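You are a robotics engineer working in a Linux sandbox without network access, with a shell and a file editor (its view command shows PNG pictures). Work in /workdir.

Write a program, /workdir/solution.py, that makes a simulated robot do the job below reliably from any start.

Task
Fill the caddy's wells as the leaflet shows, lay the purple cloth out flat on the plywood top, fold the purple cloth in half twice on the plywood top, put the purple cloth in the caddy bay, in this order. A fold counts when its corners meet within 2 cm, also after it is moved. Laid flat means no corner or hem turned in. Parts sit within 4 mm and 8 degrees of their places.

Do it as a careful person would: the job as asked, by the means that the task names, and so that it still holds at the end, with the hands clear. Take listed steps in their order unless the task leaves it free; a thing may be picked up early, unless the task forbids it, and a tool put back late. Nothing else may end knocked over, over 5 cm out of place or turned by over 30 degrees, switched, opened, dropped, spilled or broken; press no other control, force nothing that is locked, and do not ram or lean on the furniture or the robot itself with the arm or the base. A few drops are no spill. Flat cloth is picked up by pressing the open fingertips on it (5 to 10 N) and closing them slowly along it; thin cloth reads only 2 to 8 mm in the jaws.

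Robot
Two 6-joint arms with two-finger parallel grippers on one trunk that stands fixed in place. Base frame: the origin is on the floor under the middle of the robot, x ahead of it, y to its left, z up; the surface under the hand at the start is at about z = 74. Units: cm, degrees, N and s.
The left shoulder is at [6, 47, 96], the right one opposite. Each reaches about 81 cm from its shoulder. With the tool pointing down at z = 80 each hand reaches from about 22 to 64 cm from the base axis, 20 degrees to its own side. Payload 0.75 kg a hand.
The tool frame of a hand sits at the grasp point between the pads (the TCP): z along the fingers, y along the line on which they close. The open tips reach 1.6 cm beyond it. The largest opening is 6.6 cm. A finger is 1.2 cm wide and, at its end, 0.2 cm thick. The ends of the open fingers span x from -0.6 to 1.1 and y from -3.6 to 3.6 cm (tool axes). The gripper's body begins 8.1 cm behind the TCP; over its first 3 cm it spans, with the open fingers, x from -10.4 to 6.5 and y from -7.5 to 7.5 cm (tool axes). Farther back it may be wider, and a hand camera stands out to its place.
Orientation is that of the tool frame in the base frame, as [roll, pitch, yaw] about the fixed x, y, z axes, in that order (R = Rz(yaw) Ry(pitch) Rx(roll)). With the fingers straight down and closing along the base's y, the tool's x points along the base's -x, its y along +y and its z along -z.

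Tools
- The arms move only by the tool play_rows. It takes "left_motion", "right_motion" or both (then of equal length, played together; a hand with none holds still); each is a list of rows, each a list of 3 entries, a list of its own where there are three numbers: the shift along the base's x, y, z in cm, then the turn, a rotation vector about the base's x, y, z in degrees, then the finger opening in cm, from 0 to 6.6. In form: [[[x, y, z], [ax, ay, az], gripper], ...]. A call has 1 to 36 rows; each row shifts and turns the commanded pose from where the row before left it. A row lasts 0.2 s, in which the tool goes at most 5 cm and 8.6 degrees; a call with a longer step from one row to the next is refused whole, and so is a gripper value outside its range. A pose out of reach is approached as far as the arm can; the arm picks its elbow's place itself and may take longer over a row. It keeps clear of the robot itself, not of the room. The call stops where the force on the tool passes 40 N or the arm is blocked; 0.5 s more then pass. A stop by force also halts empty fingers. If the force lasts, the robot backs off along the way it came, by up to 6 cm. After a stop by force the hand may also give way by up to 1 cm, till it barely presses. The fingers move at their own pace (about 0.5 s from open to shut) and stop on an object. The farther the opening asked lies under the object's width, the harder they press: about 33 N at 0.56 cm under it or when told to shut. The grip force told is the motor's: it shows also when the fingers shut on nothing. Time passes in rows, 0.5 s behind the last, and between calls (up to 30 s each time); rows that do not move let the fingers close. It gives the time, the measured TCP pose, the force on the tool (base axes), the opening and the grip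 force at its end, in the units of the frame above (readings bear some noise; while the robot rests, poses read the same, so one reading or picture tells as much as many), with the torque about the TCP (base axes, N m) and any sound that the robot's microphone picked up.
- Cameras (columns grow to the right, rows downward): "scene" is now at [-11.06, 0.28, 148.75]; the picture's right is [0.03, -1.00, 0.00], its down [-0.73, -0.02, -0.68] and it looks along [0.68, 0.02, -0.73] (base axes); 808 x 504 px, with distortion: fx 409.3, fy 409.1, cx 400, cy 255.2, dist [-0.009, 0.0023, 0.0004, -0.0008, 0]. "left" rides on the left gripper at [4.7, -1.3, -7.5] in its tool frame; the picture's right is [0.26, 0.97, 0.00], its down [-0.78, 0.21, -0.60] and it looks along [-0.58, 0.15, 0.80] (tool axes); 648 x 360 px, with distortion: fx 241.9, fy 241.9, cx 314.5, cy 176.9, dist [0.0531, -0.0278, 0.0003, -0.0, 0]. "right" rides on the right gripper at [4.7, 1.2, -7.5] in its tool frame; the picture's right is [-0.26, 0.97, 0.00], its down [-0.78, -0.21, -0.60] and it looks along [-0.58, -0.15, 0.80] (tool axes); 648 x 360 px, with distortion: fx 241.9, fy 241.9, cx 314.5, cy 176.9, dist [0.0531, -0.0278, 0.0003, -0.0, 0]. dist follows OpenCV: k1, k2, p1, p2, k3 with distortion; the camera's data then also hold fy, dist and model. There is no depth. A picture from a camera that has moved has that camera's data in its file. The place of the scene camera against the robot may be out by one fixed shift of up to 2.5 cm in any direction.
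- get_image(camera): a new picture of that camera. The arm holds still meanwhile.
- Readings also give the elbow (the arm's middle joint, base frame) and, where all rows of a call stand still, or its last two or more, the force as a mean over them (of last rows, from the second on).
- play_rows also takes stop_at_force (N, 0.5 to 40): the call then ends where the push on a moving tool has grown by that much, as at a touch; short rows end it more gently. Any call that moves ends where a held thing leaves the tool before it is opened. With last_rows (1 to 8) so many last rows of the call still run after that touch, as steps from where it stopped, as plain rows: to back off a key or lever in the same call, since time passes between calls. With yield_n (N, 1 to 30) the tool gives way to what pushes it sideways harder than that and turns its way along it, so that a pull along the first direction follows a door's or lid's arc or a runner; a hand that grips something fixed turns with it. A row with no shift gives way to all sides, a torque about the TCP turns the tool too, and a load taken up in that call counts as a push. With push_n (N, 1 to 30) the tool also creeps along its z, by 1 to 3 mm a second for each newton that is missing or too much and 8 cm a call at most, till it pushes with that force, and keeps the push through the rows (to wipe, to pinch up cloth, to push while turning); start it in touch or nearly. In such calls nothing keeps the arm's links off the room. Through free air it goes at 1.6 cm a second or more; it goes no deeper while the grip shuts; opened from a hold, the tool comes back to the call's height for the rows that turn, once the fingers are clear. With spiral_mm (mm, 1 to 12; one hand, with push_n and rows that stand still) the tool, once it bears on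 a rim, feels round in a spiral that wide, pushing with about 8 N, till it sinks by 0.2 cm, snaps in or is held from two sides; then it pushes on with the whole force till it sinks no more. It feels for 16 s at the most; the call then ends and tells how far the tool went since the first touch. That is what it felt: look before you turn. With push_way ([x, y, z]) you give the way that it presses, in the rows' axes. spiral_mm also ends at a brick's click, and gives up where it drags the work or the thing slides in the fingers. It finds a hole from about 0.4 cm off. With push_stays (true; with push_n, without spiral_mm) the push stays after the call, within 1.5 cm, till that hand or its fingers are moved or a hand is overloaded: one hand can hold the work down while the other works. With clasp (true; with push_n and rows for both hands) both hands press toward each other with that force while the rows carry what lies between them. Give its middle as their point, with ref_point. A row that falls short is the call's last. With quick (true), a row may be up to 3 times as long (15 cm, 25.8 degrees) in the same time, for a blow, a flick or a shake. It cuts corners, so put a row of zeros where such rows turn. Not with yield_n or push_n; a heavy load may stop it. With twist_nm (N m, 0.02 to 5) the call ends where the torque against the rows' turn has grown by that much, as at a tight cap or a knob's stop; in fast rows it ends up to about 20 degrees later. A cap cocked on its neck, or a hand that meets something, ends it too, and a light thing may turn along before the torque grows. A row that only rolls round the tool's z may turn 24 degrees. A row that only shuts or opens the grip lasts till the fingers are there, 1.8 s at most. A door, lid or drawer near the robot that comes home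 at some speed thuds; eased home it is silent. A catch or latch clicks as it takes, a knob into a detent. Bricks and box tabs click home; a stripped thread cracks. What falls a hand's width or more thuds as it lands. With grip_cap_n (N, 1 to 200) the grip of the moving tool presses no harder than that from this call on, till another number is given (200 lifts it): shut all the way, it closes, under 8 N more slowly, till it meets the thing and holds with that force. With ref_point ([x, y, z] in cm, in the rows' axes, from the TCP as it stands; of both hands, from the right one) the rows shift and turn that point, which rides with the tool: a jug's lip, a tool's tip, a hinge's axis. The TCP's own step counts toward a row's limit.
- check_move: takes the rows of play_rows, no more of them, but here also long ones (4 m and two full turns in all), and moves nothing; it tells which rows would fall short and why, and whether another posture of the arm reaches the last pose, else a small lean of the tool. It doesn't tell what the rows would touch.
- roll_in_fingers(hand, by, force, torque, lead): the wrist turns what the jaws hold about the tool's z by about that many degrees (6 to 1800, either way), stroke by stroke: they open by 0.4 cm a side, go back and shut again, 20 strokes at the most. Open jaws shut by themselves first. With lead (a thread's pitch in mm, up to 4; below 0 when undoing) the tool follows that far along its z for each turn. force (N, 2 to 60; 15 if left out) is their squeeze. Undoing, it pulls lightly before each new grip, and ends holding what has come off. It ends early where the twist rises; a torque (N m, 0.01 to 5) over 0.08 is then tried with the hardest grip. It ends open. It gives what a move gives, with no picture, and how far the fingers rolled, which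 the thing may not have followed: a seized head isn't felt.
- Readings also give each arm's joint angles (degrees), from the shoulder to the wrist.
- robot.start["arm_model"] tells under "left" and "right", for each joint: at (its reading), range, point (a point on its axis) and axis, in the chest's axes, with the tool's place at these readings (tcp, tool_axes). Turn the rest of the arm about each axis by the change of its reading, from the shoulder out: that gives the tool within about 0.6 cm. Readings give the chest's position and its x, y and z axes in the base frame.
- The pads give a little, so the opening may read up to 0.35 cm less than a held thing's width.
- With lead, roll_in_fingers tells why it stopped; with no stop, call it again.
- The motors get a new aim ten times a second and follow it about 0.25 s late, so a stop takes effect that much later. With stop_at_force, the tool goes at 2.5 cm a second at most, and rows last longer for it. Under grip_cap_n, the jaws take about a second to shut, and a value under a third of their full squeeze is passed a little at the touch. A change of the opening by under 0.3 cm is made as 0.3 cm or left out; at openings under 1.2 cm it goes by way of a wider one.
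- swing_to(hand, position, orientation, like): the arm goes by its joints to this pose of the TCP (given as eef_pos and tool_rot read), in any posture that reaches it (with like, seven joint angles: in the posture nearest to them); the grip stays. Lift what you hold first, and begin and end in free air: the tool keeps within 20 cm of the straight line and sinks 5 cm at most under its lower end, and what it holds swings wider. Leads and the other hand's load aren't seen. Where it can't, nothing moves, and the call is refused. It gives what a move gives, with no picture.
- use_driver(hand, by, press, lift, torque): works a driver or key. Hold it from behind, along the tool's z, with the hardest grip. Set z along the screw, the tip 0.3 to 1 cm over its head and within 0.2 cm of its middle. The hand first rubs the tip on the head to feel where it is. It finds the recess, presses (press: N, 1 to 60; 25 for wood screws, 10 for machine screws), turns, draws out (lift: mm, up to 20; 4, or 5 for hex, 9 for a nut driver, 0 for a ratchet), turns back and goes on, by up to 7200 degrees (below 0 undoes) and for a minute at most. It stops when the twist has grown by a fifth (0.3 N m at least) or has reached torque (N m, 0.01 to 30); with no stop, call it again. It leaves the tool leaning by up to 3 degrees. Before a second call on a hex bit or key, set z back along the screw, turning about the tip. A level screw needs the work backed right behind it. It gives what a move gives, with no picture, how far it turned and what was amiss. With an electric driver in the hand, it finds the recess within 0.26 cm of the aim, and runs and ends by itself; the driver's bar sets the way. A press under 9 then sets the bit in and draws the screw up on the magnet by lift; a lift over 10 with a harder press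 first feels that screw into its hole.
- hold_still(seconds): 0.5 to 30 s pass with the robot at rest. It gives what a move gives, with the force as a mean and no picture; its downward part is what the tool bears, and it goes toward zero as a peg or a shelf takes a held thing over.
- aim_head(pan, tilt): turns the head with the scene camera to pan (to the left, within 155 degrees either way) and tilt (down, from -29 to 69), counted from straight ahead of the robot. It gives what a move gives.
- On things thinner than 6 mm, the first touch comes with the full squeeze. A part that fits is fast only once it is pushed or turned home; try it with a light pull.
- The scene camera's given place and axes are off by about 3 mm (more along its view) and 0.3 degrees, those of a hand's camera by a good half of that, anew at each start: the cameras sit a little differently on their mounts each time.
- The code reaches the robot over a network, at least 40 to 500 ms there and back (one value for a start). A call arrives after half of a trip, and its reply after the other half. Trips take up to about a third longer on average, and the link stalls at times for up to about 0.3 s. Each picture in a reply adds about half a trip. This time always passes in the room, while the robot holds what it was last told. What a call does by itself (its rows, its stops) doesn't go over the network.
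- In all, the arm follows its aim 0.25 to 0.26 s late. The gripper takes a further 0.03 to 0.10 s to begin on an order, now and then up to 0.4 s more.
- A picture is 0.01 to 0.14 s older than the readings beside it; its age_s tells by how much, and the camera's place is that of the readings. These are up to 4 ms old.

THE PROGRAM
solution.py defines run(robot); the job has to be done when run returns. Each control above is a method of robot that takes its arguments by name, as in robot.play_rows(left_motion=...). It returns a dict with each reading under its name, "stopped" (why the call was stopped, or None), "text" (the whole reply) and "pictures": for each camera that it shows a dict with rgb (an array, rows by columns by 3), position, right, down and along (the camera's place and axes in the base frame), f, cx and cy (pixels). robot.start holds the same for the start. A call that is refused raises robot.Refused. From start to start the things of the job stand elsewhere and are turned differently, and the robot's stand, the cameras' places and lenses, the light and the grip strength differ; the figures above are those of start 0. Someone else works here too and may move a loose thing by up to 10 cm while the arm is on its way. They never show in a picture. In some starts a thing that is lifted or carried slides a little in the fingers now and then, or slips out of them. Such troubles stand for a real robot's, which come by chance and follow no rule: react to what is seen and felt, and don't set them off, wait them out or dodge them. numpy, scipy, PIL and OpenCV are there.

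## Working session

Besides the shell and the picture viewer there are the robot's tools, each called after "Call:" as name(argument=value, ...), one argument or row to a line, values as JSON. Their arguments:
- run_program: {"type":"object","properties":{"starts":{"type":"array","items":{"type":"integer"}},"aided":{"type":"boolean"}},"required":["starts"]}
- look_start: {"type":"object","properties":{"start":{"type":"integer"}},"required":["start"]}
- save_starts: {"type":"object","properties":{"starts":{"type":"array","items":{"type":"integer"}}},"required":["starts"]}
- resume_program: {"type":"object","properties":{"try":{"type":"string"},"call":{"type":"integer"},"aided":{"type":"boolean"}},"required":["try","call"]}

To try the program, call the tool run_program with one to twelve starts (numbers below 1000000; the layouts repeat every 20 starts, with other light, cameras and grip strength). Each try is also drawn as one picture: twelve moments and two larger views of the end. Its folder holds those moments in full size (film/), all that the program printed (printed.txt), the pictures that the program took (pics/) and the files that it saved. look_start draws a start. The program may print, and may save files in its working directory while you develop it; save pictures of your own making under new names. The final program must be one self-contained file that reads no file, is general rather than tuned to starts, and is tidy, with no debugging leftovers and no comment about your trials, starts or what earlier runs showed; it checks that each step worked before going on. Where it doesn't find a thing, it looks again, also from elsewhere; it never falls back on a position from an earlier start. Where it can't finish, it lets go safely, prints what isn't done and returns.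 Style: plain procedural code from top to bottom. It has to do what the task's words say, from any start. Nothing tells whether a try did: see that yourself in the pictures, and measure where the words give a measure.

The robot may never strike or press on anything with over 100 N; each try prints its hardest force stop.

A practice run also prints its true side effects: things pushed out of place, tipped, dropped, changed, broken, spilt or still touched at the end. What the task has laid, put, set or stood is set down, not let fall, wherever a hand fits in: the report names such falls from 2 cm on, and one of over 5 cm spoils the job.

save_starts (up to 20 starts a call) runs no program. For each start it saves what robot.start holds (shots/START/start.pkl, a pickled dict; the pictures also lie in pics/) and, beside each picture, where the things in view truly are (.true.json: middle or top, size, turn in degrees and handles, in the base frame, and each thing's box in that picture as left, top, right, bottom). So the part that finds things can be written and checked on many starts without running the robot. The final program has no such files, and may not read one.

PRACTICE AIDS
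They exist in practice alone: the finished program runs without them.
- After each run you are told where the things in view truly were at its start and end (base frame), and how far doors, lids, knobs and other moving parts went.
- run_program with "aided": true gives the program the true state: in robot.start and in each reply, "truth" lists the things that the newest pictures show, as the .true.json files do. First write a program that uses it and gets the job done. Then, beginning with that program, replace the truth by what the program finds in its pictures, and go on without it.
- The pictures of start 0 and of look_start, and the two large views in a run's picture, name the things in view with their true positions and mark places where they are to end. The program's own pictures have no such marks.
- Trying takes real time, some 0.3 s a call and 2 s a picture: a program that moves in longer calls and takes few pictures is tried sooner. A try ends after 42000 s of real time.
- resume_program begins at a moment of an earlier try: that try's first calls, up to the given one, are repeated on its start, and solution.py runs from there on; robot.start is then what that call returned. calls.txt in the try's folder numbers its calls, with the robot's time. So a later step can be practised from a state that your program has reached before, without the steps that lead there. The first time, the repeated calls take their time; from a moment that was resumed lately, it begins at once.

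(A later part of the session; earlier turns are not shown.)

```bash
cd /workdir && for s in 0 1 2 4 6 7 8 10 12 15 16 17; do echo "== $s"; grep -E "LAYOUT|FLAT|GAPS|uneven|STOPPED|BAY|FOLD" runs/030_start$s/log.txt | sed -e 's/np.float64//g; s/array//g' | cut -c1-210; done
```

```text
== 0
[0 0 0] LAYOUT 0 {'force1': 16, 'bias1': 0.15, 'inset1': 1.1, 'even': 0.9, 'spread': 0, 'drop': 3.3, 'across2': 1.0, 'bias2': 0.0, 'across3': -2.0}
[57 128 609] FLAT (([40.02153233, 19.3575868 ]), (6.0))
[57 128 609] GAPS flat [29.3, 29.3, 28.7, 29.4, 41.9, 40.7] [[53.2, 35.4, 74.1], [24.1, 32.3, 74.1], [26.7, 3.0, 74.1], [55.8, 6.8, 74.2]] top 75.2
[67 157 758] uneven left [([-14.26, 3.86], False), ([13.1, 0.96], True)]
[68 157 761] uneven right [([-12.97, -0.22], False), ([12.89, 1.0], True)]
[71 166 831] STOPPED ['left', 'right'] out of reach [(([30.1, 34.6, 76.1]), ([-1.5,  0.5,  1.1])), (([31.8,  8.3, 76.3]), ([-0.3, -1.4,  0.7]))]
[75 177 859] FOLD1 True (([36.38305278, 20.43741934]), -1.1951370239257812, ([15.16799049, 30.39584087]))
[75 177 859] GAPS fold1 [2.3, 1.5, 29.8, 29.5, 28.5, 30.8] [[44.0, 34.7, 74.1], [41.9, 35.7, 74.1], [43.0, 6.2, 74.1], [42.3, 4.9, 74.1]] top 75.5
[84 199 955] GAPS shoved [2.4, 1.4, 29.7, 29.5, 28.4, 30.7] [[44.1, 65.9, 74.1], [42.0, 67.0, 73.8], [42.9, 37.5, 74.1], [42.2, 36.3, 74.1]] top 75.5
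[91 213 1016] GAPS shoved [2.3, 1.4, 29.5, 29.0, 28.2, 30.2] [[43.9, 67.2, 73.5], [41.9, 67.9, 72.7], [43.2, 39.0, 74.1], [42.6, 37.7, 74.1]] top 75.5
[108 239 1150] FOLD2 (([36.13797155, 45.70171418]), (-2.27022148472901), ([15.3014027 , 15.46360389]))
[108 239 1150] GAPS fold2 [1.8, 1.4, 1.1, 2.5, 1.4, 1.6] [[43.0, 38.1, 75.1], [41.3, 37.7, 74.8], [43.3, 39.0, 74.1], [42.7, 37.7, 74.1]] top 76.5
[115 255 1262] GAPS turned [1.6, 1.4, 1.1, 2.3, 1.3, 1.5] [[42.0, 57.9, 75.1], [42.6, 56.4, 74.9], [41.2, 58.1, 74.1], [42.5, 57.7, 74.1]] top 76.5
[122 271 1373] GAPS turned [1.5, 1.3, 1.1, 2.3, 1.3, 1.4] [[27.8, 61.2, 75.1], [29.2, 61.7, 74.9], [27.5, 60.4, 74.1], [28.0, 61.6, 74.1]] top 76.4
[129 286 1465] GAPS shoved [1.5, 1.3, 1.0, 2.2, 1.2, 1.5] [[28.8, 66.9, 75.0], [30.3, 67.1, 74.9], [28.5, 66.1, 74.1], [29.1, 67.3, 74.1]] top 76.3
[136 300 1569] GAPS shoved [1.4, 1.4, 1.2, 2.1, 1.2, 1.4] [[28.8, 67.7, 74.8], [30.2, 68.0, 74.6], [28.5, 66.9, 74.0], [29.1, 68.1, 73.7]] top 76.3
[159 337 1815] BAY True (([35.08074991, -9.6780931 ]), (-1.8034567719514352), ([15.45498063, 16.16074338])) [35.03, -9.09]
[159 337 1815] GAPS bay [1.3, 1.1, 1.2, 1.6, 0.8, 1.4] [[28.2, -1.9, 75.3], [29.5, -1.9, 75.2], [28.1, -2.1, 74.5], [28.6, -1.1, 74.5]] top 77.3
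== 1
[0 0 0] LAYOUT 1 {'force1': 20, 'bias1': 0.15, 'inset1': 1.1, 'even': 0.9, 'spread': 4.6, 'drop': 4.3, 'across2': 1.0, 'bias2': 0.0, 'across3': -2.0}
[190 442 2109] FLAT (([46.1838156 , 19.57989544]), (1.0))
[190 442 2109] GAPS flat [28.6, 29.0, 29.6, 27.8, 41.2, 40.1] [[31.5, 34.1, 74.1], [60.0, 33.1, 76.2], [60.9, 5.3, 74.9], [31.9, 4.5, 74.1]] top 76.2
[202 473 2253] uneven left [([-14.75, 4.92], False), ([12.56, 1.34], True)]
[203 473 2255] uneven right [([-11.48, 0.87], False), ([14.9, -0.19], True)]
[210 493 2353] FOLD1 True (([38.84083185, 20.89477173]), -2.0814285278320312, ([14.79969075, 29.62677864]))
[210 493 2353] GAPS fold1 [2.7, 8.3, 26.7, 27.8, 29.0, 25.4] [[46.3, 35.0, 74.1], [45.5, 33.8, 76.4], [44.1, 6.1, 75.2], [36.8, 10.0, 74.1]] top 77.0
[219 513 2421] GAPS shoved [2.6, 8.3, 26.8, 27.9, 28.9, 25.7] [[48.3, 66.9, 73.9], [47.5, 66.0, 76.2], [46.3, 38.1, 75.2], [39.0, 41.8, 74.1]] top 77.1
[236 537 2521] FOLD2 (([40.92883955, 44.42230577]), (-0.03507456521337782), ([15.15453296, 14.92687282]))
[236 537 2521] GAPS fold2 [2.1, 8.9, 10.0, 2.0, 1.8, 8.0] [[48.2, 37.8, 75.1], [46.5, 38.9, 74.5], [46.6, 37.0, 75.0], [39.0, 41.6, 74.1]] top 77.5
[243 553 2661] GAPS turned [2.1, 9.2, 10.2, 2.2, 2.1, 8.2] [[46.7, 57.7, 74.8], [45.9, 55.8, 74.4], [48.0, 56.1, 74.8], [44.2, 47.8, 74.1]] top 77.3
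[250 567 2861] GAPS turned [2.0, 9.1, 10.2, 2.2, 2.5, 8.1] [[34.0, 61.6, 74.6], [35.9, 60.9, 74.4], [36.0, 63.1, 74.8], [43.5, 58.0, 74.1]] top 77.1
[257 582 2940] GAPS shoved [2.2, 9.2, 10.3, 2.4, 2.7, 8.2] [[33.1, 66.7, 74.5], [35.1, 65.9, 74.2], [35.0, 68.0, 73.0], [42.8, 63.2, 74.1]] top 77.1
[280 616 3244] BAY True (([43.9506373 , -9.99033817]), (-1.5873016995837996), ([15.86397497, 16.03976776])) [44.4, -9.35]
[280 616 3244] GAPS bay [2.3, 7.0, 8.0, 2.6, 3.0, 5.8] [[36.4, -2.8, 75.2], [38.5, -3.5, 74.7], [38.8, -1.0, 75.2], [43.7, -6.0, 74.5]] top 77.5
== 2
[0 0 0] LAYOUT 2 {'force1': 20, 'bias1': 0.15, 'inset1': 1.6, 'even': 0.9, 'spread': 0, 'drop': 3.3, 'across2': 1.0, 'bias2': 0.0, 'across3': -1.5}
[88 218 1039] STOPPED ['left'] stopped in row 4 (left hand): the force on the tool passed its limit at 49 N (the readings [(([48.7, 54. , 75.8]), ([2.9, 0.1, 3.3]))]
[126 304 1388] STOPPED ['left'] stopped in row 4 (left hand): the force on the tool passed its limit at 60 N (the readings [(([46.1, 42.9, 75.8]), ([0.5, 1. , 0.5]))]
[146 347 1610] STOPPED ['left'] stopped in row 4 (left hand): the force on the tool passed its limit at 51 N (the readings [(([49. , 42.6, 75.8]), ([ 2.9, -0.7,  0.3]))]
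[166 391 1813] STOPPED ['left'] stopped in row 4 (left hand): the force on the tool passed its limit at 62 N (the readings [(([46. , 43. , 75.8]), ([-3.9, -0.3,  1.2]))]
[202 457 2111] STOPPED ['left'] stopped in row 4 (left hand): the force on the tool passed its limit at 59 N (the readings [(([47.7, 42.1, 75.8]), ([ 2.9, -0.7,  0.9]))]
[238 522 2353] STOPPED ['left'] stopped in row 4 (left hand): the force on the tool passed its limit at 58 N (the readings [(([47. , 42.6, 75.8]), ([-0.1,  0.2, -0.2]))]
[240 527 2379] FLAT None
== 4
[0 0 0] LAYOUT 4 {'force1': 16, 'bias1': 0.15, 'inset1': 1.6, 'even': 0.9, 'spread': 4.6, 'drop': 4.3, 'across2': 1.0, 'bias2': 0.0, 'across3': -1.5}
[141 345 1552] FLAT (([40.61404571, 25.55417363]), (0.0))
[141 345 1552] GAPS flat [29.4, 29.1, 29.4, 29.4, 41.8, 41.2] [[55.4, 40.1, 74.1], [26.0, 40.0, 74.1], [25.8, 10.6, 74.1], [54.9, 10.7, 74.4]] top 74.9
[148 366 1623] STOPPED ['left', 'right'] out of reach [(([40.9, 39.6, 76. ]), ([-6.7,  1.3, 18.7])), (([41.1, 13.7, 76.3]), ([-0.3,  1. , 13.3]))]
[151 373 1689] uneven left [([-13.8, 3.87], False), ([11.07, 1.86], True)]
[152 373 1695] uneven right [([-11.67, -2.61], False), ([12.97, 0.95], True)]
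[155 384 1790] STOPPED ['left', 'right'] out of reach [(([30.4, 40.7, 76.2]), ([-2.5,  1.6,  2.5])), (([31.1, 13.9, 76.5]), ([0.4, 0.1, 0.4]))]
[159 396 1828] FOLD1 True (([36.25184188, 25.13568813]), -1.855010986328125, ([14.90281171, 31.68612227]))
[159 396 1828] GAPS fold1 [4.2, 5.2, 29.5, 28.3, 32.5, 25.3] [[42.6, 40.8, 74.1], [42.5, 36.6, 74.1], [38.5, 8.6, 74.1], [42.9, 11.3, 74.1]] top 76.2
[168 418 1916] GAPS shoved [4.2, 5.0, 29.3, 28.2, 32.3, 25.2] [[42.3, 70.4, 73.3], [42.3, 66.3, 74.1], [38.8, 38.3, 74.1], [42.9, 41.1, 74.1]] top 76.3
[174 432 1974] GAPS shoved [3.9, 5.0, 29.0, 28.4, 32.1, 25.3] [[42.8, 70.3, 72.9], [42.8, 66.6, 74.1], [38.7, 38.5, 74.1], [42.9, 41.3, 74.1]] top 76.3
[191 461 2117] FOLD2 (([36.26802781, 47.92165212]), (-5.602175856946014), ([14.47416537, 18.31633857]))
[191 461 2117] GAPS fold2 [19.5, 5.0, 1.8, 22.3, 3.9, 19.1] [[41.6, 39.4, 75.3], [45.2, 58.6, 75.3], [38.5, 37.4, 74.1], [42.9, 39.7, 74.1]] top 77.3
[198 479 2224] GAPS turned [19.9, 5.1, 1.8, 22.8, 4.1, 19.6] [[43.2, 60.9, 75.4], [23.3, 60.6, 75.0], [45.9, 58.1, 74.1], [42.8, 62.1, 74.1]] top 77.0
[205 496 2325] GAPS turned [19.9, 5.2, 1.8, 23.0, 4.3, 19.7] [[28.2, 66.4, 75.4], [30.2, 46.6, 75.3], [30.7, 69.6, 74.1], [27.0, 66.0, 74.1]] top 77.0
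[212 512 2400] GAPS shoved [20.0, 5.1, 1.8, 22.5, 4.7, 19.6] [[30.5, 70.1, 75.3], [28.8, 50.2, 75.3], [33.4, 72.0, 72.2], [29.2, 69.8, 74.1]] top 76.9
[219 528 2477] GAPS shoved [18.5, 4.6, 2.4, 18.5, 4.7, 16.8] [[30.6, 72.7, 70.1], [28.3, 55.1, 75.3], [33.1, 70.7, 66.6], [29.4, 70.8, 69.4]] top 76.9
[226 544 2607] GAPS shoved [20.0, 5.0, 2.0, 19.7, 5.6, 19.4] [[30.0, 71.8, 74.4], [29.2, 51.8, 75.3], [32.2, 70.4, 69.5], [28.7, 71.1, 73.0]] top 76.8
[233 560 2821] GAPS shoved [18.4, 4.6, 2.4, 17.8, 4.9, 16.6] [[30.2, 72.4, 70.1], [29.0, 54.8, 75.3], [32.3, 69.9, 66.5], [29.0, 70.4, 69.6]] top 76.9
[235 565 2836] BAY False None [39.46, -5.6]
[235 565 2836] GAPS bay [18.4, 4.6, 2.4, 17.8, 4.9, 16.6] [[30.2, 72.4, 70.1], [29.0, 54.8, 75.3], [32.3, 69.9, 66.5], [29.0, 70.4, 69.6]] top 76.9
== 6
[0 0 0] LAYOUT 6 {'force1': 16, 'bias1': 0.15, 'inset1': 1.1, 'even': 0.9, 'spread': 0, 'drop': 3.3, 'across2': 1.0, 'bias2': 0.0, 'across3': -2.0}
[72 175 877] FLAT (([42.07484693, 11.29734876]), (1.0))
[72 175 877] GAPS flat [29.2, 29.1, 29.4, 29.0, 41.7, 40.8] [[56.2, 26.4, 74.1], [56.2, -2.8, 75.6], [27.3, -3.7, 74.1], [26.8, 25.4, 74.1]] top 75.6
[84 206 1033] uneven left [([-15.38, 4.32], False), ([11.53, 2.25], True)]
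[85 206 1036] uneven right [([-13.03, 0.75], False), ([12.63, -0.02], True)]
[92 224 1141] FOLD1 True (([36.01417679, 12.78936263]), 2.5417582988739014, ([15.20106038, 29.90562054]))
[92 224 1141] GAPS fold1 [29.6, 29.7, 0.4, 0.9, 29.7, 29.7] [[41.8, 27.9, 74.1], [43.1, -1.7, 74.7], [43.8, -1.7, 74.1], [41.4, 27.9, 74.1]] top 75.7
[101 245 1245] GAPS shoved [29.5, 29.6, 0.4, 1.1, 29.6, 29.5] [[42.5, 57.6, 74.0], [41.6, 28.1, 74.8], [42.4, 28.0, 74.1], [42.1, 57.6, 73.8]] top 75.4
[119 271 1394] FOLD2 (([35.59275311, 34.91987429]), (-3.477121411564888), ([15.34285751, 15.34085227]))
[119 271 1394] GAPS fold2 [1.3, 1.9, 0.5, 0.7, 1.7, 1.3] [[41.6, 26.8, 75.2], [41.8, 27.9, 74.5], [42.4, 27.9, 74.1], [41.1, 27.0, 75.2]] top 76.5
[126 286 1528] GAPS turned [1.3, 1.8, 0.5, 0.5, 1.6, 1.3] [[42.1, 47.7, 75.1], [41.1, 47.8, 74.3], [41.0, 48.3, 74.1], [42.0, 47.2, 75.1]] top 76.5
[133 301 1613] GAPS turned [1.3, 1.7, 0.4, 0.5, 1.6, 1.3] [[27.5, 52.4, 75.1], [27.4, 51.4, 74.3], [26.9, 51.3, 74.1], [27.9, 52.3, 75.1]] top 76.3
[140 315 1685] GAPS shoved [1.2, 1.8, 0.5, 0.7, 1.7, 1.2] [[28.0, 58.5, 74.7], [27.9, 57.5, 74.1], [27.4, 57.4, 73.6], [28.4, 58.3, 74.8]] top 76.3
[147 329 1758] GAPS shoved [1.2, 1.7, 0.5, 0.5, 1.5, 1.3] [[28.4, 57.9, 75.0], [28.2, 56.9, 74.3], [27.7, 56.9, 74.1], [28.8, 57.7, 75.1]] top 76.1
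[170 363 2003] BAY True (([ 38.70777414, -17.61685092]), (-5.741446915351328), ([15.70815137, 14.43663004])) [39.06, -19.21]
[170 363 2003] GAPS bay [0.5, 1.3, 0.5, 1.0, 1.4, 0.4] [[32.2, -9.3, 77.5], [32.3, -9.4, 77.0], [31.7, -9.4, 76.2], [32.4, -9.7, 77.2]] top 77.5
== 7
[0 0 0] LAYOUT 7 {'force1': 20, 'bias1': 0.15, 'inset1': 1.1, 'even': 0.9, 'spread': 4.6, 'drop': 4.3, 'across2': 1.0, 'bias2': 0.0, 'across3': -2.0}
[105 255 1394] STOPPED ['left'] stopped in row 2 (left hand): the force on the tool passed its limit at 49 N (the readings [(([30.9, 56.2, 76.2]), ([-4.5, -1.5,  7.1]))]
[156 388 2168] STOPPED ['left'] stopped in row 2 (left hand): the force on the tool passed its limit at 40 N (the readings [(([31. , 56.6, 76.4]), ([-2.8, -1.5,  3.9]))]
[210 534 3128] FLAT None
== 8
[0 0 0] LAYOUT 8 {'force1': 20, 'bias1': 0.15, 'inset1': 1.6, 'even': 0.9, 'spread': 0, 'drop': 3.3, 'across2': 1.0, 'bias2': 0.0, 'across3': -1.5}
[78 204 917] FLAT (([38.72000422, 24.6086779 ]), (2.0))
[78 204 917] GAPS flat [29.4, 29.3, 29.3, 29.6, 41.6, 41.6] [[53.7, 10.4, 74.1], [53.0, 39.8, 74.2], [23.4, 38.9, 74.1], [24.4, 9.6, 74.1]] top 74.6
[87 228 984] STOPPED ['left', 'right'] out of reach [(([38.7, 38.3, 75.5]), ([-8.3,  3.1, 28.4])), (([39.7, 12.7, 76.2]), ([ 2.9,  3. , 17.5]))]
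[90 236 1075] uneven left [([-15.29, 5.41], False), ([11.46, 2.22], True)]
[91 236 1080] uneven right [([-13.39, -2.99], False), ([12.09, 1.98], True)]
[98 264 1260] FOLD1 True (([35.92161727, 25.05572837]), 0.4904341399669647, ([15.3128264 , 31.09251939]))
[98 264 1260] GAPS fold1 [29.6, 26.6, 4.5, 1.6, 31.1, 25.1] [[40.5, 9.5, 74.1], [41.6, 39.1, 74.4], [41.1, 40.6, 74.5], [40.3, 14.0, 74.1]] top 76.4
[107 286 1363] GAPS shoved [29.6, 26.8, 4.4, 1.7, 31.2, 25.3] [[40.3, 40.3, 74.1], [41.8, 69.9, 74.3], [41.2, 71.5, 74.3], [40.2, 44.7, 74.1]] top 76.4
[124 316 1512] FOLD2 (([36.02250109, 47.96192933]), (-2.5578888592655646), ([15.32277886, 15.34721806]))
[124 316 1512] GAPS fold2 [2.9, 4.5, 4.5, 1.6, 1.6, 3.5] [[40.4, 40.2, 74.1], [42.6, 42.1, 74.1], [42.0, 40.6, 74.1], [40.2, 44.7, 74.1]] top 78.1
[131 334 1659] GAPS turned [2.9, 4.1, 4.4, 1.3, 1.8, 3.4] [[44.9, 57.1, 74.1], [43.3, 59.5, 74.1], [44.4, 58.8, 74.1], [40.5, 57.5, 74.1]] top 77.5
[138 352 1759] GAPS turned [2.9, 4.1, 4.5, 1.1, 2.0, 3.5] [[29.8, 66.6, 74.1], [27.8, 64.5, 74.1], [28.1, 65.6, 74.1], [30.3, 62.1, 74.1]] top 77.3
[145 368 1873] GAPS shoved [2.7, 4.1, 4.4, 1.1, 1.9, 3.5] [[30.1, 72.2, 73.6], [28.0, 70.5, 73.9], [28.4, 71.5, 74.1], [30.2, 67.8, 74.1]] top 77.4
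[169 412 2119] BAY True (([38.4930236 , -5.44676155]), (-1.4155092235690798), ([16.36239766, 16.73973775])) [38.71, -5.2]
[169 412 2119] GAPS bay [3.2, 3.6, 4.4, 1.3, 2.0, 3.1] [[33.3, 3.2, 74.5], [31.1, 0.9, 74.7], [31.7, 2.0, 74.9], [33.4, -1.2, 74.5]] top 77.6
== 10
[0 0 0] LAYOUT 10 {'force1': 16, 'bias1': 0.15, 'inset1': 1.6, 'even': 0.9, 'spread': 4.6, 'drop': 4.3, 'across2': 1.0, 'bias2': 0.0, 'across3': -1.5}
[121 285 1238] FLAT (([41.56637878, 17.51627089]), (-1.0))
[121 285 1238] GAPS flat [29.4, 29.6, 29.6, 29.6, 42.1, 41.5] [[26.9, 32.2, 74.2], [26.8, 2.8, 74.3], [56.4, 2.2, 74.2], [56.5, 31.8, 74.1]] top 74.5
[131 308 1309] STOPPED ['left', 'right'] out of reach [(([42.3, 31.4, 75.5]), ([-7.9,  3.3, 14.1])), (([42.1,  5.8, 76.1]), ([-1.9, -2.1, 16. ]))]
[134 315 1399] uneven left [([-15.82, 6.16], False), ([8.73, 7.49], False)]
[135 315 1402] uneven right [([-11.96, 1.21], False), ([11.63, 2.93], True)]
[142 336 1536] FOLD1 True (([34.95461542, 18.06768181]), 0.9597529172897339, ([14.21527762, 30.16890605]))
[142 336 1536] GAPS fold1 [29.5, 29.9, 0.4, 0.6, 30.1, 29.3] [[41.0, 32.9, 74.1], [41.5, 3.4, 74.1], [41.6, 2.8, 74.3], [41.4, 32.7, 74.1]] top 76.3
[151 357 1623] GAPS shoved [29.5, 29.9, 0.4, 0.6, 30.1, 29.3] [[41.9, 65.7, 74.0], [41.2, 36.2, 74.1], [41.3, 35.6, 74.3], [42.3, 65.5, 74.0]] top 76.3
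[168 383 1783] FOLD2 (([35.82230756, 43.55363717]), (-1.7942995081927964), ([14.04503195, 15.4668863 ]))
[168 383 1783] GAPS fold2 [0.9, 0.6, 0.4, 0.5, 1.0, 0.7] [[41.7, 36.3, 74.9], [41.3, 36.1, 74.1], [41.4, 35.6, 74.3], [41.7, 36.0, 74.7]] top 76.9
[175 399 1888] GAPS turned [1.0, 0.7, 0.4, 0.5, 1.1, 0.7] [[41.0, 55.8, 74.8], [41.5, 55.3, 74.1], [41.9, 55.5, 74.3], [41.4, 55.8, 74.6]] top 76.8
[182 414 1992] GAPS turned [1.2, 0.6, 0.6, 0.5, 1.2, 0.7] [[27.7, 60.1, 74.8], [28.4, 60.7, 74.1], [28.1, 61.1, 74.3], [27.8, 60.6, 74.5]] top 76.7
[189 429 2067] GAPS shoved [1.4, 0.9, 0.5, 0.4, 1.4, 1.0] [[28.1, 65.6, 74.3], [28.9, 65.8, 73.2], [28.7, 66.2, 73.2], [28.3, 66.0, 74.0]] top 76.0
[196 444 2140] GAPS shoved [1.2, 0.9, 0.5, 0.5, 1.3, 0.9] [[28.2, 65.1, 74.4], [29.0, 65.4, 73.5], [28.8, 65.9, 73.5], [28.4, 65.5, 74.2]] top 76.1
[219 481 2350] BAY True (([ 39.03217165, -11.61859486]), (-4.330205292076916), ([14.55270098, 16.15100466])) [39.56, -11.14]
[219 481 2350] GAPS bay [1.4, 0.9, 0.7, 0.6, 1.6, 0.9] [[32.5, -4.2, 75.2], [33.4, -3.4, 74.5], [33.2, -2.9, 74.7], [32.7, -3.6, 75.0]] top 78.9
== 12
[0 0 0] LAYOUT 12 {'force1': 16, 'bias1': 0.15, 'inset1': 1.1, 'even': 0.9, 'spread': 0, 'drop': 3.3, 'across2': 1.0, 'bias2': 0.0, 'across3': -2.0}
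[87 195 928] FLAT (([41.73078331, 13.73381457]), (-2.0))
[87 195 928] GAPS flat [29.2, 29.3, 28.8, 29.7, 42.0, 40.7] [[56.9, 28.0, 74.1], [55.8, -1.2, 74.1], [26.1, -0.6, 74.1], [28.1, 28.6, 74.1]] top 75.0
[99 221 1043] uneven left [([-15.01, 3.72], False), ([12.92, 0.78], True)]
[100 221 1045] uneven right [([-12.99, 0.3], False), ([11.4, 1.1], True)]
[107 241 1150] FOLD1 True (([36.48677097, 14.64210287]), 0.022439448162913322, ([15.96981404, 30.24807982]))
[107 241 1150] GAPS fold1 [29.0, 28.8, 4.1, 1.2, 27.9, 29.9] [[44.3, 28.6, 74.1], [42.4, -0.3, 74.2], [41.9, 0.8, 74.1], [40.5, 29.5, 75.2]] top 75.9
[116 262 1247] GAPS shoved [29.5, 29.3, 4.1, 2.3, 27.9, 30.6] [[44.7, 61.5, 74.1], [42.2, 32.1, 74.1], [44.0, 33.6, 74.1], [40.9, 62.7, 74.9]] top 75.6
[133 286 1352] FOLD2 (([36.61142536, 39.90216586]), (-2.7160876664632743), ([15.56520851, 15.3075522 ]))
[133 286 1352] GAPS fold2 [1.8, 4.3, 3.7, 2.3, 1.2, 2.4] [[43.6, 32.9, 75.0], [42.4, 31.9, 74.1], [44.1, 33.5, 74.1], [40.0, 32.2, 74.3]] top 76.7
[140 302 1468] GAPS turned [1.7, 4.0, 3.5, 2.2, 1.2, 2.2] [[42.2, 52.9, 75.0], [43.3, 51.9, 74.1], [41.6, 53.3, 74.1], [43.3, 49.7, 74.3]] top 76.3
[147 317 1583] GAPS turned [1.8, 3.9, 3.3, 2.3, 1.1, 2.1] [[28.7, 56.1, 74.9], [29.7, 57.3, 74.1], [28.3, 55.5, 74.1], [31.8, 57.2, 74.3]] top 76.3
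[154 332 1663] GAPS shoved [2.1, 4.0, 3.4, 2.3, 1.1, 2.3] [[29.0, 62.1, 74.9], [30.2, 62.9, 73.4], [28.5, 61.5, 74.1], [32.3, 62.7, 74.2]] top 76.2
[177 366 1886] BAY True (([ 38.89151323, -15.25463939]), (-7.400339206845876), ([16.5459669 , 17.17416958])) [38.9, -13.98]
[177 366 1886] GAPS bay [2.1, 3.2, 2.9, 2.1, 0.7, 2.1] [[31.6, -7.2, 75.1], [32.9, -5.7, 74.5], [31.3, -7.1, 74.5], [34.5, -7.0, 74.8]] top 76.9
== 15
[0 0 0] LAYOUT 15 {'force1': 20, 'bias1': 0.15, 'inset1': 1.1, 'even': 0.9, 'spread': 4.6, 'drop': 4.3, 'across2': 1.0, 'bias2': 0.0, 'across3': -2.0}
[37 82 492] STOPPED ['left'] stopped in row 2 (left hand): the force on the tool passed its limit at 46 N (the readings [(([30.6, 46.1, 76.1]), ([-3.5, -1. ,  7.3]))]
[77 178 938] FLAT (([36.71081049, 15.47742595]), (2.0))
[77 178 938] GAPS flat [29.6, 29.1, 28.8, 29.5, 41.7, 41.0] [[51.1, 30.7, 74.1], [51.9, 1.1, 74.1], [22.4, 0.4, 74.1], [22.3, 29.5, 74.6]] top 74.8
[89 210 1086] uneven left [([-14.52, 5.05], False), ([12.65, 2.01], True)]
[90 210 1088] uneven right [([-12.87, 0.65], False), ([12.9, 1.02], True)]
[97 230 1189] FOLD1 True (([36.79813452, 16.89771561]), 1.1489150524139404, ([15.20046829, 30.64372676]))
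[97 230 1189] GAPS fold1 [29.9, 29.6, 2.1, 1.0, 28.9, 30.6] [[43.6, 31.6, 74.1], [44.2, 1.7, 74.2], [44.1, 2.7, 74.1], [41.6, 32.2, 74.1]] top 75.6
[106 251 1282] GAPS shoved [29.8, 29.4, 2.1, 1.1, 28.7, 30.5] [[44.0, 62.5, 74.1], [43.9, 32.7, 74.2], [43.7, 33.8, 74.1], [42.0, 63.1, 73.7]] top 75.5
[113 265 1346] GAPS shoved [29.7, 29.3, 2.1, 1.0, 28.7, 30.3] [[43.6, 63.1, 73.7], [43.8, 33.4, 74.2], [43.6, 34.4, 74.1], [41.6, 63.6, 73.2]] top 75.5
[130 290 1477] FOLD2 (([37.09257231, 40.90077115]), (-0.6051176363855335), ([15.81946566, 15.57156812]))
[130 290 1477] GAPS fold2 [1.3, 2.3, 1.7, 1.1, 1.7, 2.0] [[43.6, 33.4, 75.5], [43.8, 33.3, 74.2], [43.6, 34.4, 74.1], [42.0, 33.0, 75.0]] top 76.3
[137 306 1613] GAPS turned [1.3, 2.2, 1.5, 1.0, 1.7, 1.9] [[43.0, 52.9, 75.5], [43.0, 53.1, 74.2], [42.0, 52.8, 74.1], [43.5, 51.5, 75.1]] top 76.3
[144 321 1712] GAPS turned [1.2, 2.0, 1.4, 1.0, 1.6, 1.7] [[29.1, 57.0, 75.4], [29.1, 57.1, 74.2], [29.3, 56.1, 74.1], [30.5, 57.3, 75.2]] top 76.2
[151 336 1783] GAPS shoved [1.2, 2.0, 1.4, 1.0, 1.6, 1.8] [[29.4, 63.1, 75.4], [29.3, 63.1, 74.2], [29.4, 62.1, 74.1], [30.8, 63.2, 75.1]] top 76.2
[174 371 2012] BAY True (([ 28.90860543, -14.03214953]), (-1.2195601440203208), ([15.589154  , 16.15218868])) [29.34, -13.45]
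[174 371 2012] GAPS bay [1.5, 1.4, 1.0, 0.9, 1.5, 1.7] [[22.1, -6.2, 76.0], [21.9, -5.7, 74.6], [22.2, -6.5, 74.5], [23.0, -6.5, 75.7]] top 76.1
== 16
[0 0 0] LAYOUT 16 {'force1': 20, 'bias1': 0.15, 'inset1': 1.6, 'even': 0.9, 'spread': 0, 'drop': 3.3, 'across2': 1.0, 'bias2': 0.0, 'across3': -1.5}
[118 298 1366] STOPPED ['left'] stopped in row 4 (left hand): the force on the tool passed its limit at 59 N (the readings [(([47.5, 48.4, 75.8]), ([ 3.9, -0.2,  1.6]))]
[140 356 1602] FLAT (([36.71903202, 24.03872238]), (2.0))
[140 356 1602] GAPS flat [29.2, 29.2, 29.3, 29.6, 41.5, 41.5] [[21.8, 38.1, 74.1], [51.0, 39.2, 74.1], [51.9, 9.6, 74.8], [22.7, 8.8, 74.1]] top 74.8
[147 383 1721] STOPPED ['left', 'right'] out of reach [(([36.9, 37.9, 75.8]), ([-2. ,  1.1, 23.4])), (([37.7, 12.8, 76.1]), ([ 1.3,  4.3, 22.7]))]
[149 384 1741] uneven left [([-14.84, 3.87], False), ([13.04, 0.78], True)]
[150 384 1747] uneven right [([-12.35, 0.04], False), ([13.29, 1.46], False)]
[157 412 1931] FOLD1 True (([35.55798848, 24.04876271]), -0.0419464111328125, ([15.06127789, 30.41704583]))
[157 412 1931] GAPS fold1 [2.4, 7.8, 26.8, 29.7, 31.0, 26.0] [[41.2, 39.4, 74.1], [43.2, 38.0, 74.1], [41.3, 8.4, 74.4], [35.2, 13.3, 74.1]] top 75.9
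[166 434 2025] GAPS shoved [2.3, 7.8, 26.6, 29.7, 30.7, 26.1] [[41.5, 71.9, 73.2], [43.4, 70.8, 74.0], [41.2, 41.2, 74.3], [35.1, 46.1, 74.1]] top 75.8
[184 466 2175] FOLD2 (([35.74418045, 48.87025757]), (-1.6696439825836042), ([15.61611297, 15.30383661]))
[184 466 2175] GAPS fold2 [2.3, 7.9, 7.8, 2.5, 0.9, 8.7] [[41.2, 41.0, 75.0], [43.0, 42.1, 74.1], [41.1, 40.5, 74.3], [35.1, 45.7, 74.1]] top 77.1
[191 483 2267] GAPS turned [2.1, 8.0, 7.8, 2.6, 0.9, 8.6] [[42.4, 60.9, 74.9], [41.1, 62.3, 74.1], [43.1, 60.7, 74.3], [38.8, 54.0, 74.1]] top 76.9
[198 500 2361] GAPS turned [2.0, 8.1, 7.8, 2.6, 1.2, 8.8] [[28.5, 66.4, 74.9], [27.1, 65.3, 74.1], [28.7, 67.4, 74.3], [35.6, 63.2, 74.1]] top 76.9
[205 516 2442] GAPS shoved [1.9, 7.9, 7.8, 2.8, 1.5, 8.7] [[29.8, 72.1, 74.4], [28.2, 71.1, 74.0], [30.3, 72.8, 73.2], [36.2, 67.7, 74.1]] top 76.8
[229 559 2739] BAY True (([34.00648583, -4.87925408]), (1.1932626703987121), ([15.69576981, 16.23799496])) [34.25, -4.96]
[229 559 2739] GAPS bay [1.9, 8.1, 7.5, 2.8, 1.4, 8.5] [[28.0, 2.2, 75.3], [26.5, 1.3, 74.5], [28.2, 3.5, 74.9], [34.4, -1.7, 74.5]] top 77.4
== 17
[0 0 0] LAYOUT 17 {'force1': 16, 'bias1': 0.15, 'inset1': 1.6, 'even': 0.9, 'spread': 4.6, 'drop': 4.3, 'across2': 1.0, 'bias2': 0.0, 'across3': -1.5}
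[81 195 951] FLAT (([47.36695759, 19.80141414]), (0.0))
[81 195 951] GAPS flat [29.2, 29.5, 29.0, 29.4, 41.7, 41.2] [[33.2, 34.5, 74.6], [32.9, 5.3, 74.1], [62.3, 4.7, 74.2], [62.2, 34.2, 74.1]] top 74.7
[91 221 1056] STOPPED ['left', 'right'] out of reach [(([47.9, 33.3, 75.7]), ([-4. ,  1.6, 17.7])), (([47.9,  8.3, 76.4]), ([ 4.5,  6.2, 15.3]))]
[93 223 1075] uneven left [([-14.97, 4.57], False), ([11.64, 1.42], True)]
[94 223 1078] uneven right [([-11.4, -1.68], False), ([11.35, 2.89], True)]
[101 244 1193] FOLD1 True (([37.56827258, 19.45232735]), -0.6680908203125, ([14.26234456, 29.95246973]))
[101 244 1193] GAPS fold1 [29.6, 29.8, 0.6, 0.4, 29.7, 29.7] [[44.4, 34.0, 74.1], [43.8, 4.4, 74.1], [43.5, 4.3, 74.4], [44.8, 34.1, 74.5]] top 76.8
[110 266 1285] GAPS shoved [29.2, 29.8, 1.0, 0.4, 29.4, 29.6] [[47.1, 65.9, 73.2], [45.9, 36.7, 74.1], [45.6, 36.6, 74.4], [47.6, 66.3, 74.0]] top 76.8
[127 293 1438] FOLD2 (([39.76911432, 43.89337366]), (-4.4266611809532534), ([14.08266308, 15.10079062]))
[127 293 1438] GAPS fold2 [1.3, 0.6, 0.9, 0.3, 1.2, 0.5] [[45.9, 37.0, 75.1], [45.8, 36.1, 74.1], [45.7, 36.0, 74.4], [46.0, 36.5, 74.4]] top 77.2
[134 309 1563] GAPS turned [1.5, 0.7, 0.9, 0.4, 1.4, 0.6] [[45.7, 56.2, 75.1], [46.8, 56.3, 74.1], [46.9, 56.1, 74.4], [46.3, 56.4, 74.4]] top 77.0
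[141 325 1660] GAPS turned [1.6, 0.7, 0.9, 0.3, 1.4, 0.7] [[32.8, 60.4, 75.1], [32.9, 61.6, 74.1], [33.0, 61.6, 74.4], [32.7, 61.0, 74.4]] top 76.9
[148 341 1780] GAPS shoved [2.0, 0.7, 1.0, 0.5, 1.7, 1.0] [[33.8, 66.4, 74.8], [34.1, 67.2, 73.0], [34.2, 67.4, 73.5], [33.9, 66.9, 73.9]] top 76.9
[171 379 2051] BAY True (([ 43.73305717, -11.19574725]), (-6.709360226902807), ([14.4487769, 16.6944279])) [44.38, -10.34]
[171 379 2051] GAPS bay [2.0, 1.1, 1.0, 0.3, 2.0, 1.0] [[37.8, -3.6, 75.4], [38.2, -1.9, 74.5], [38.3, -1.8, 74.8], [37.9, -2.8, 74.8]] top 78.4
```

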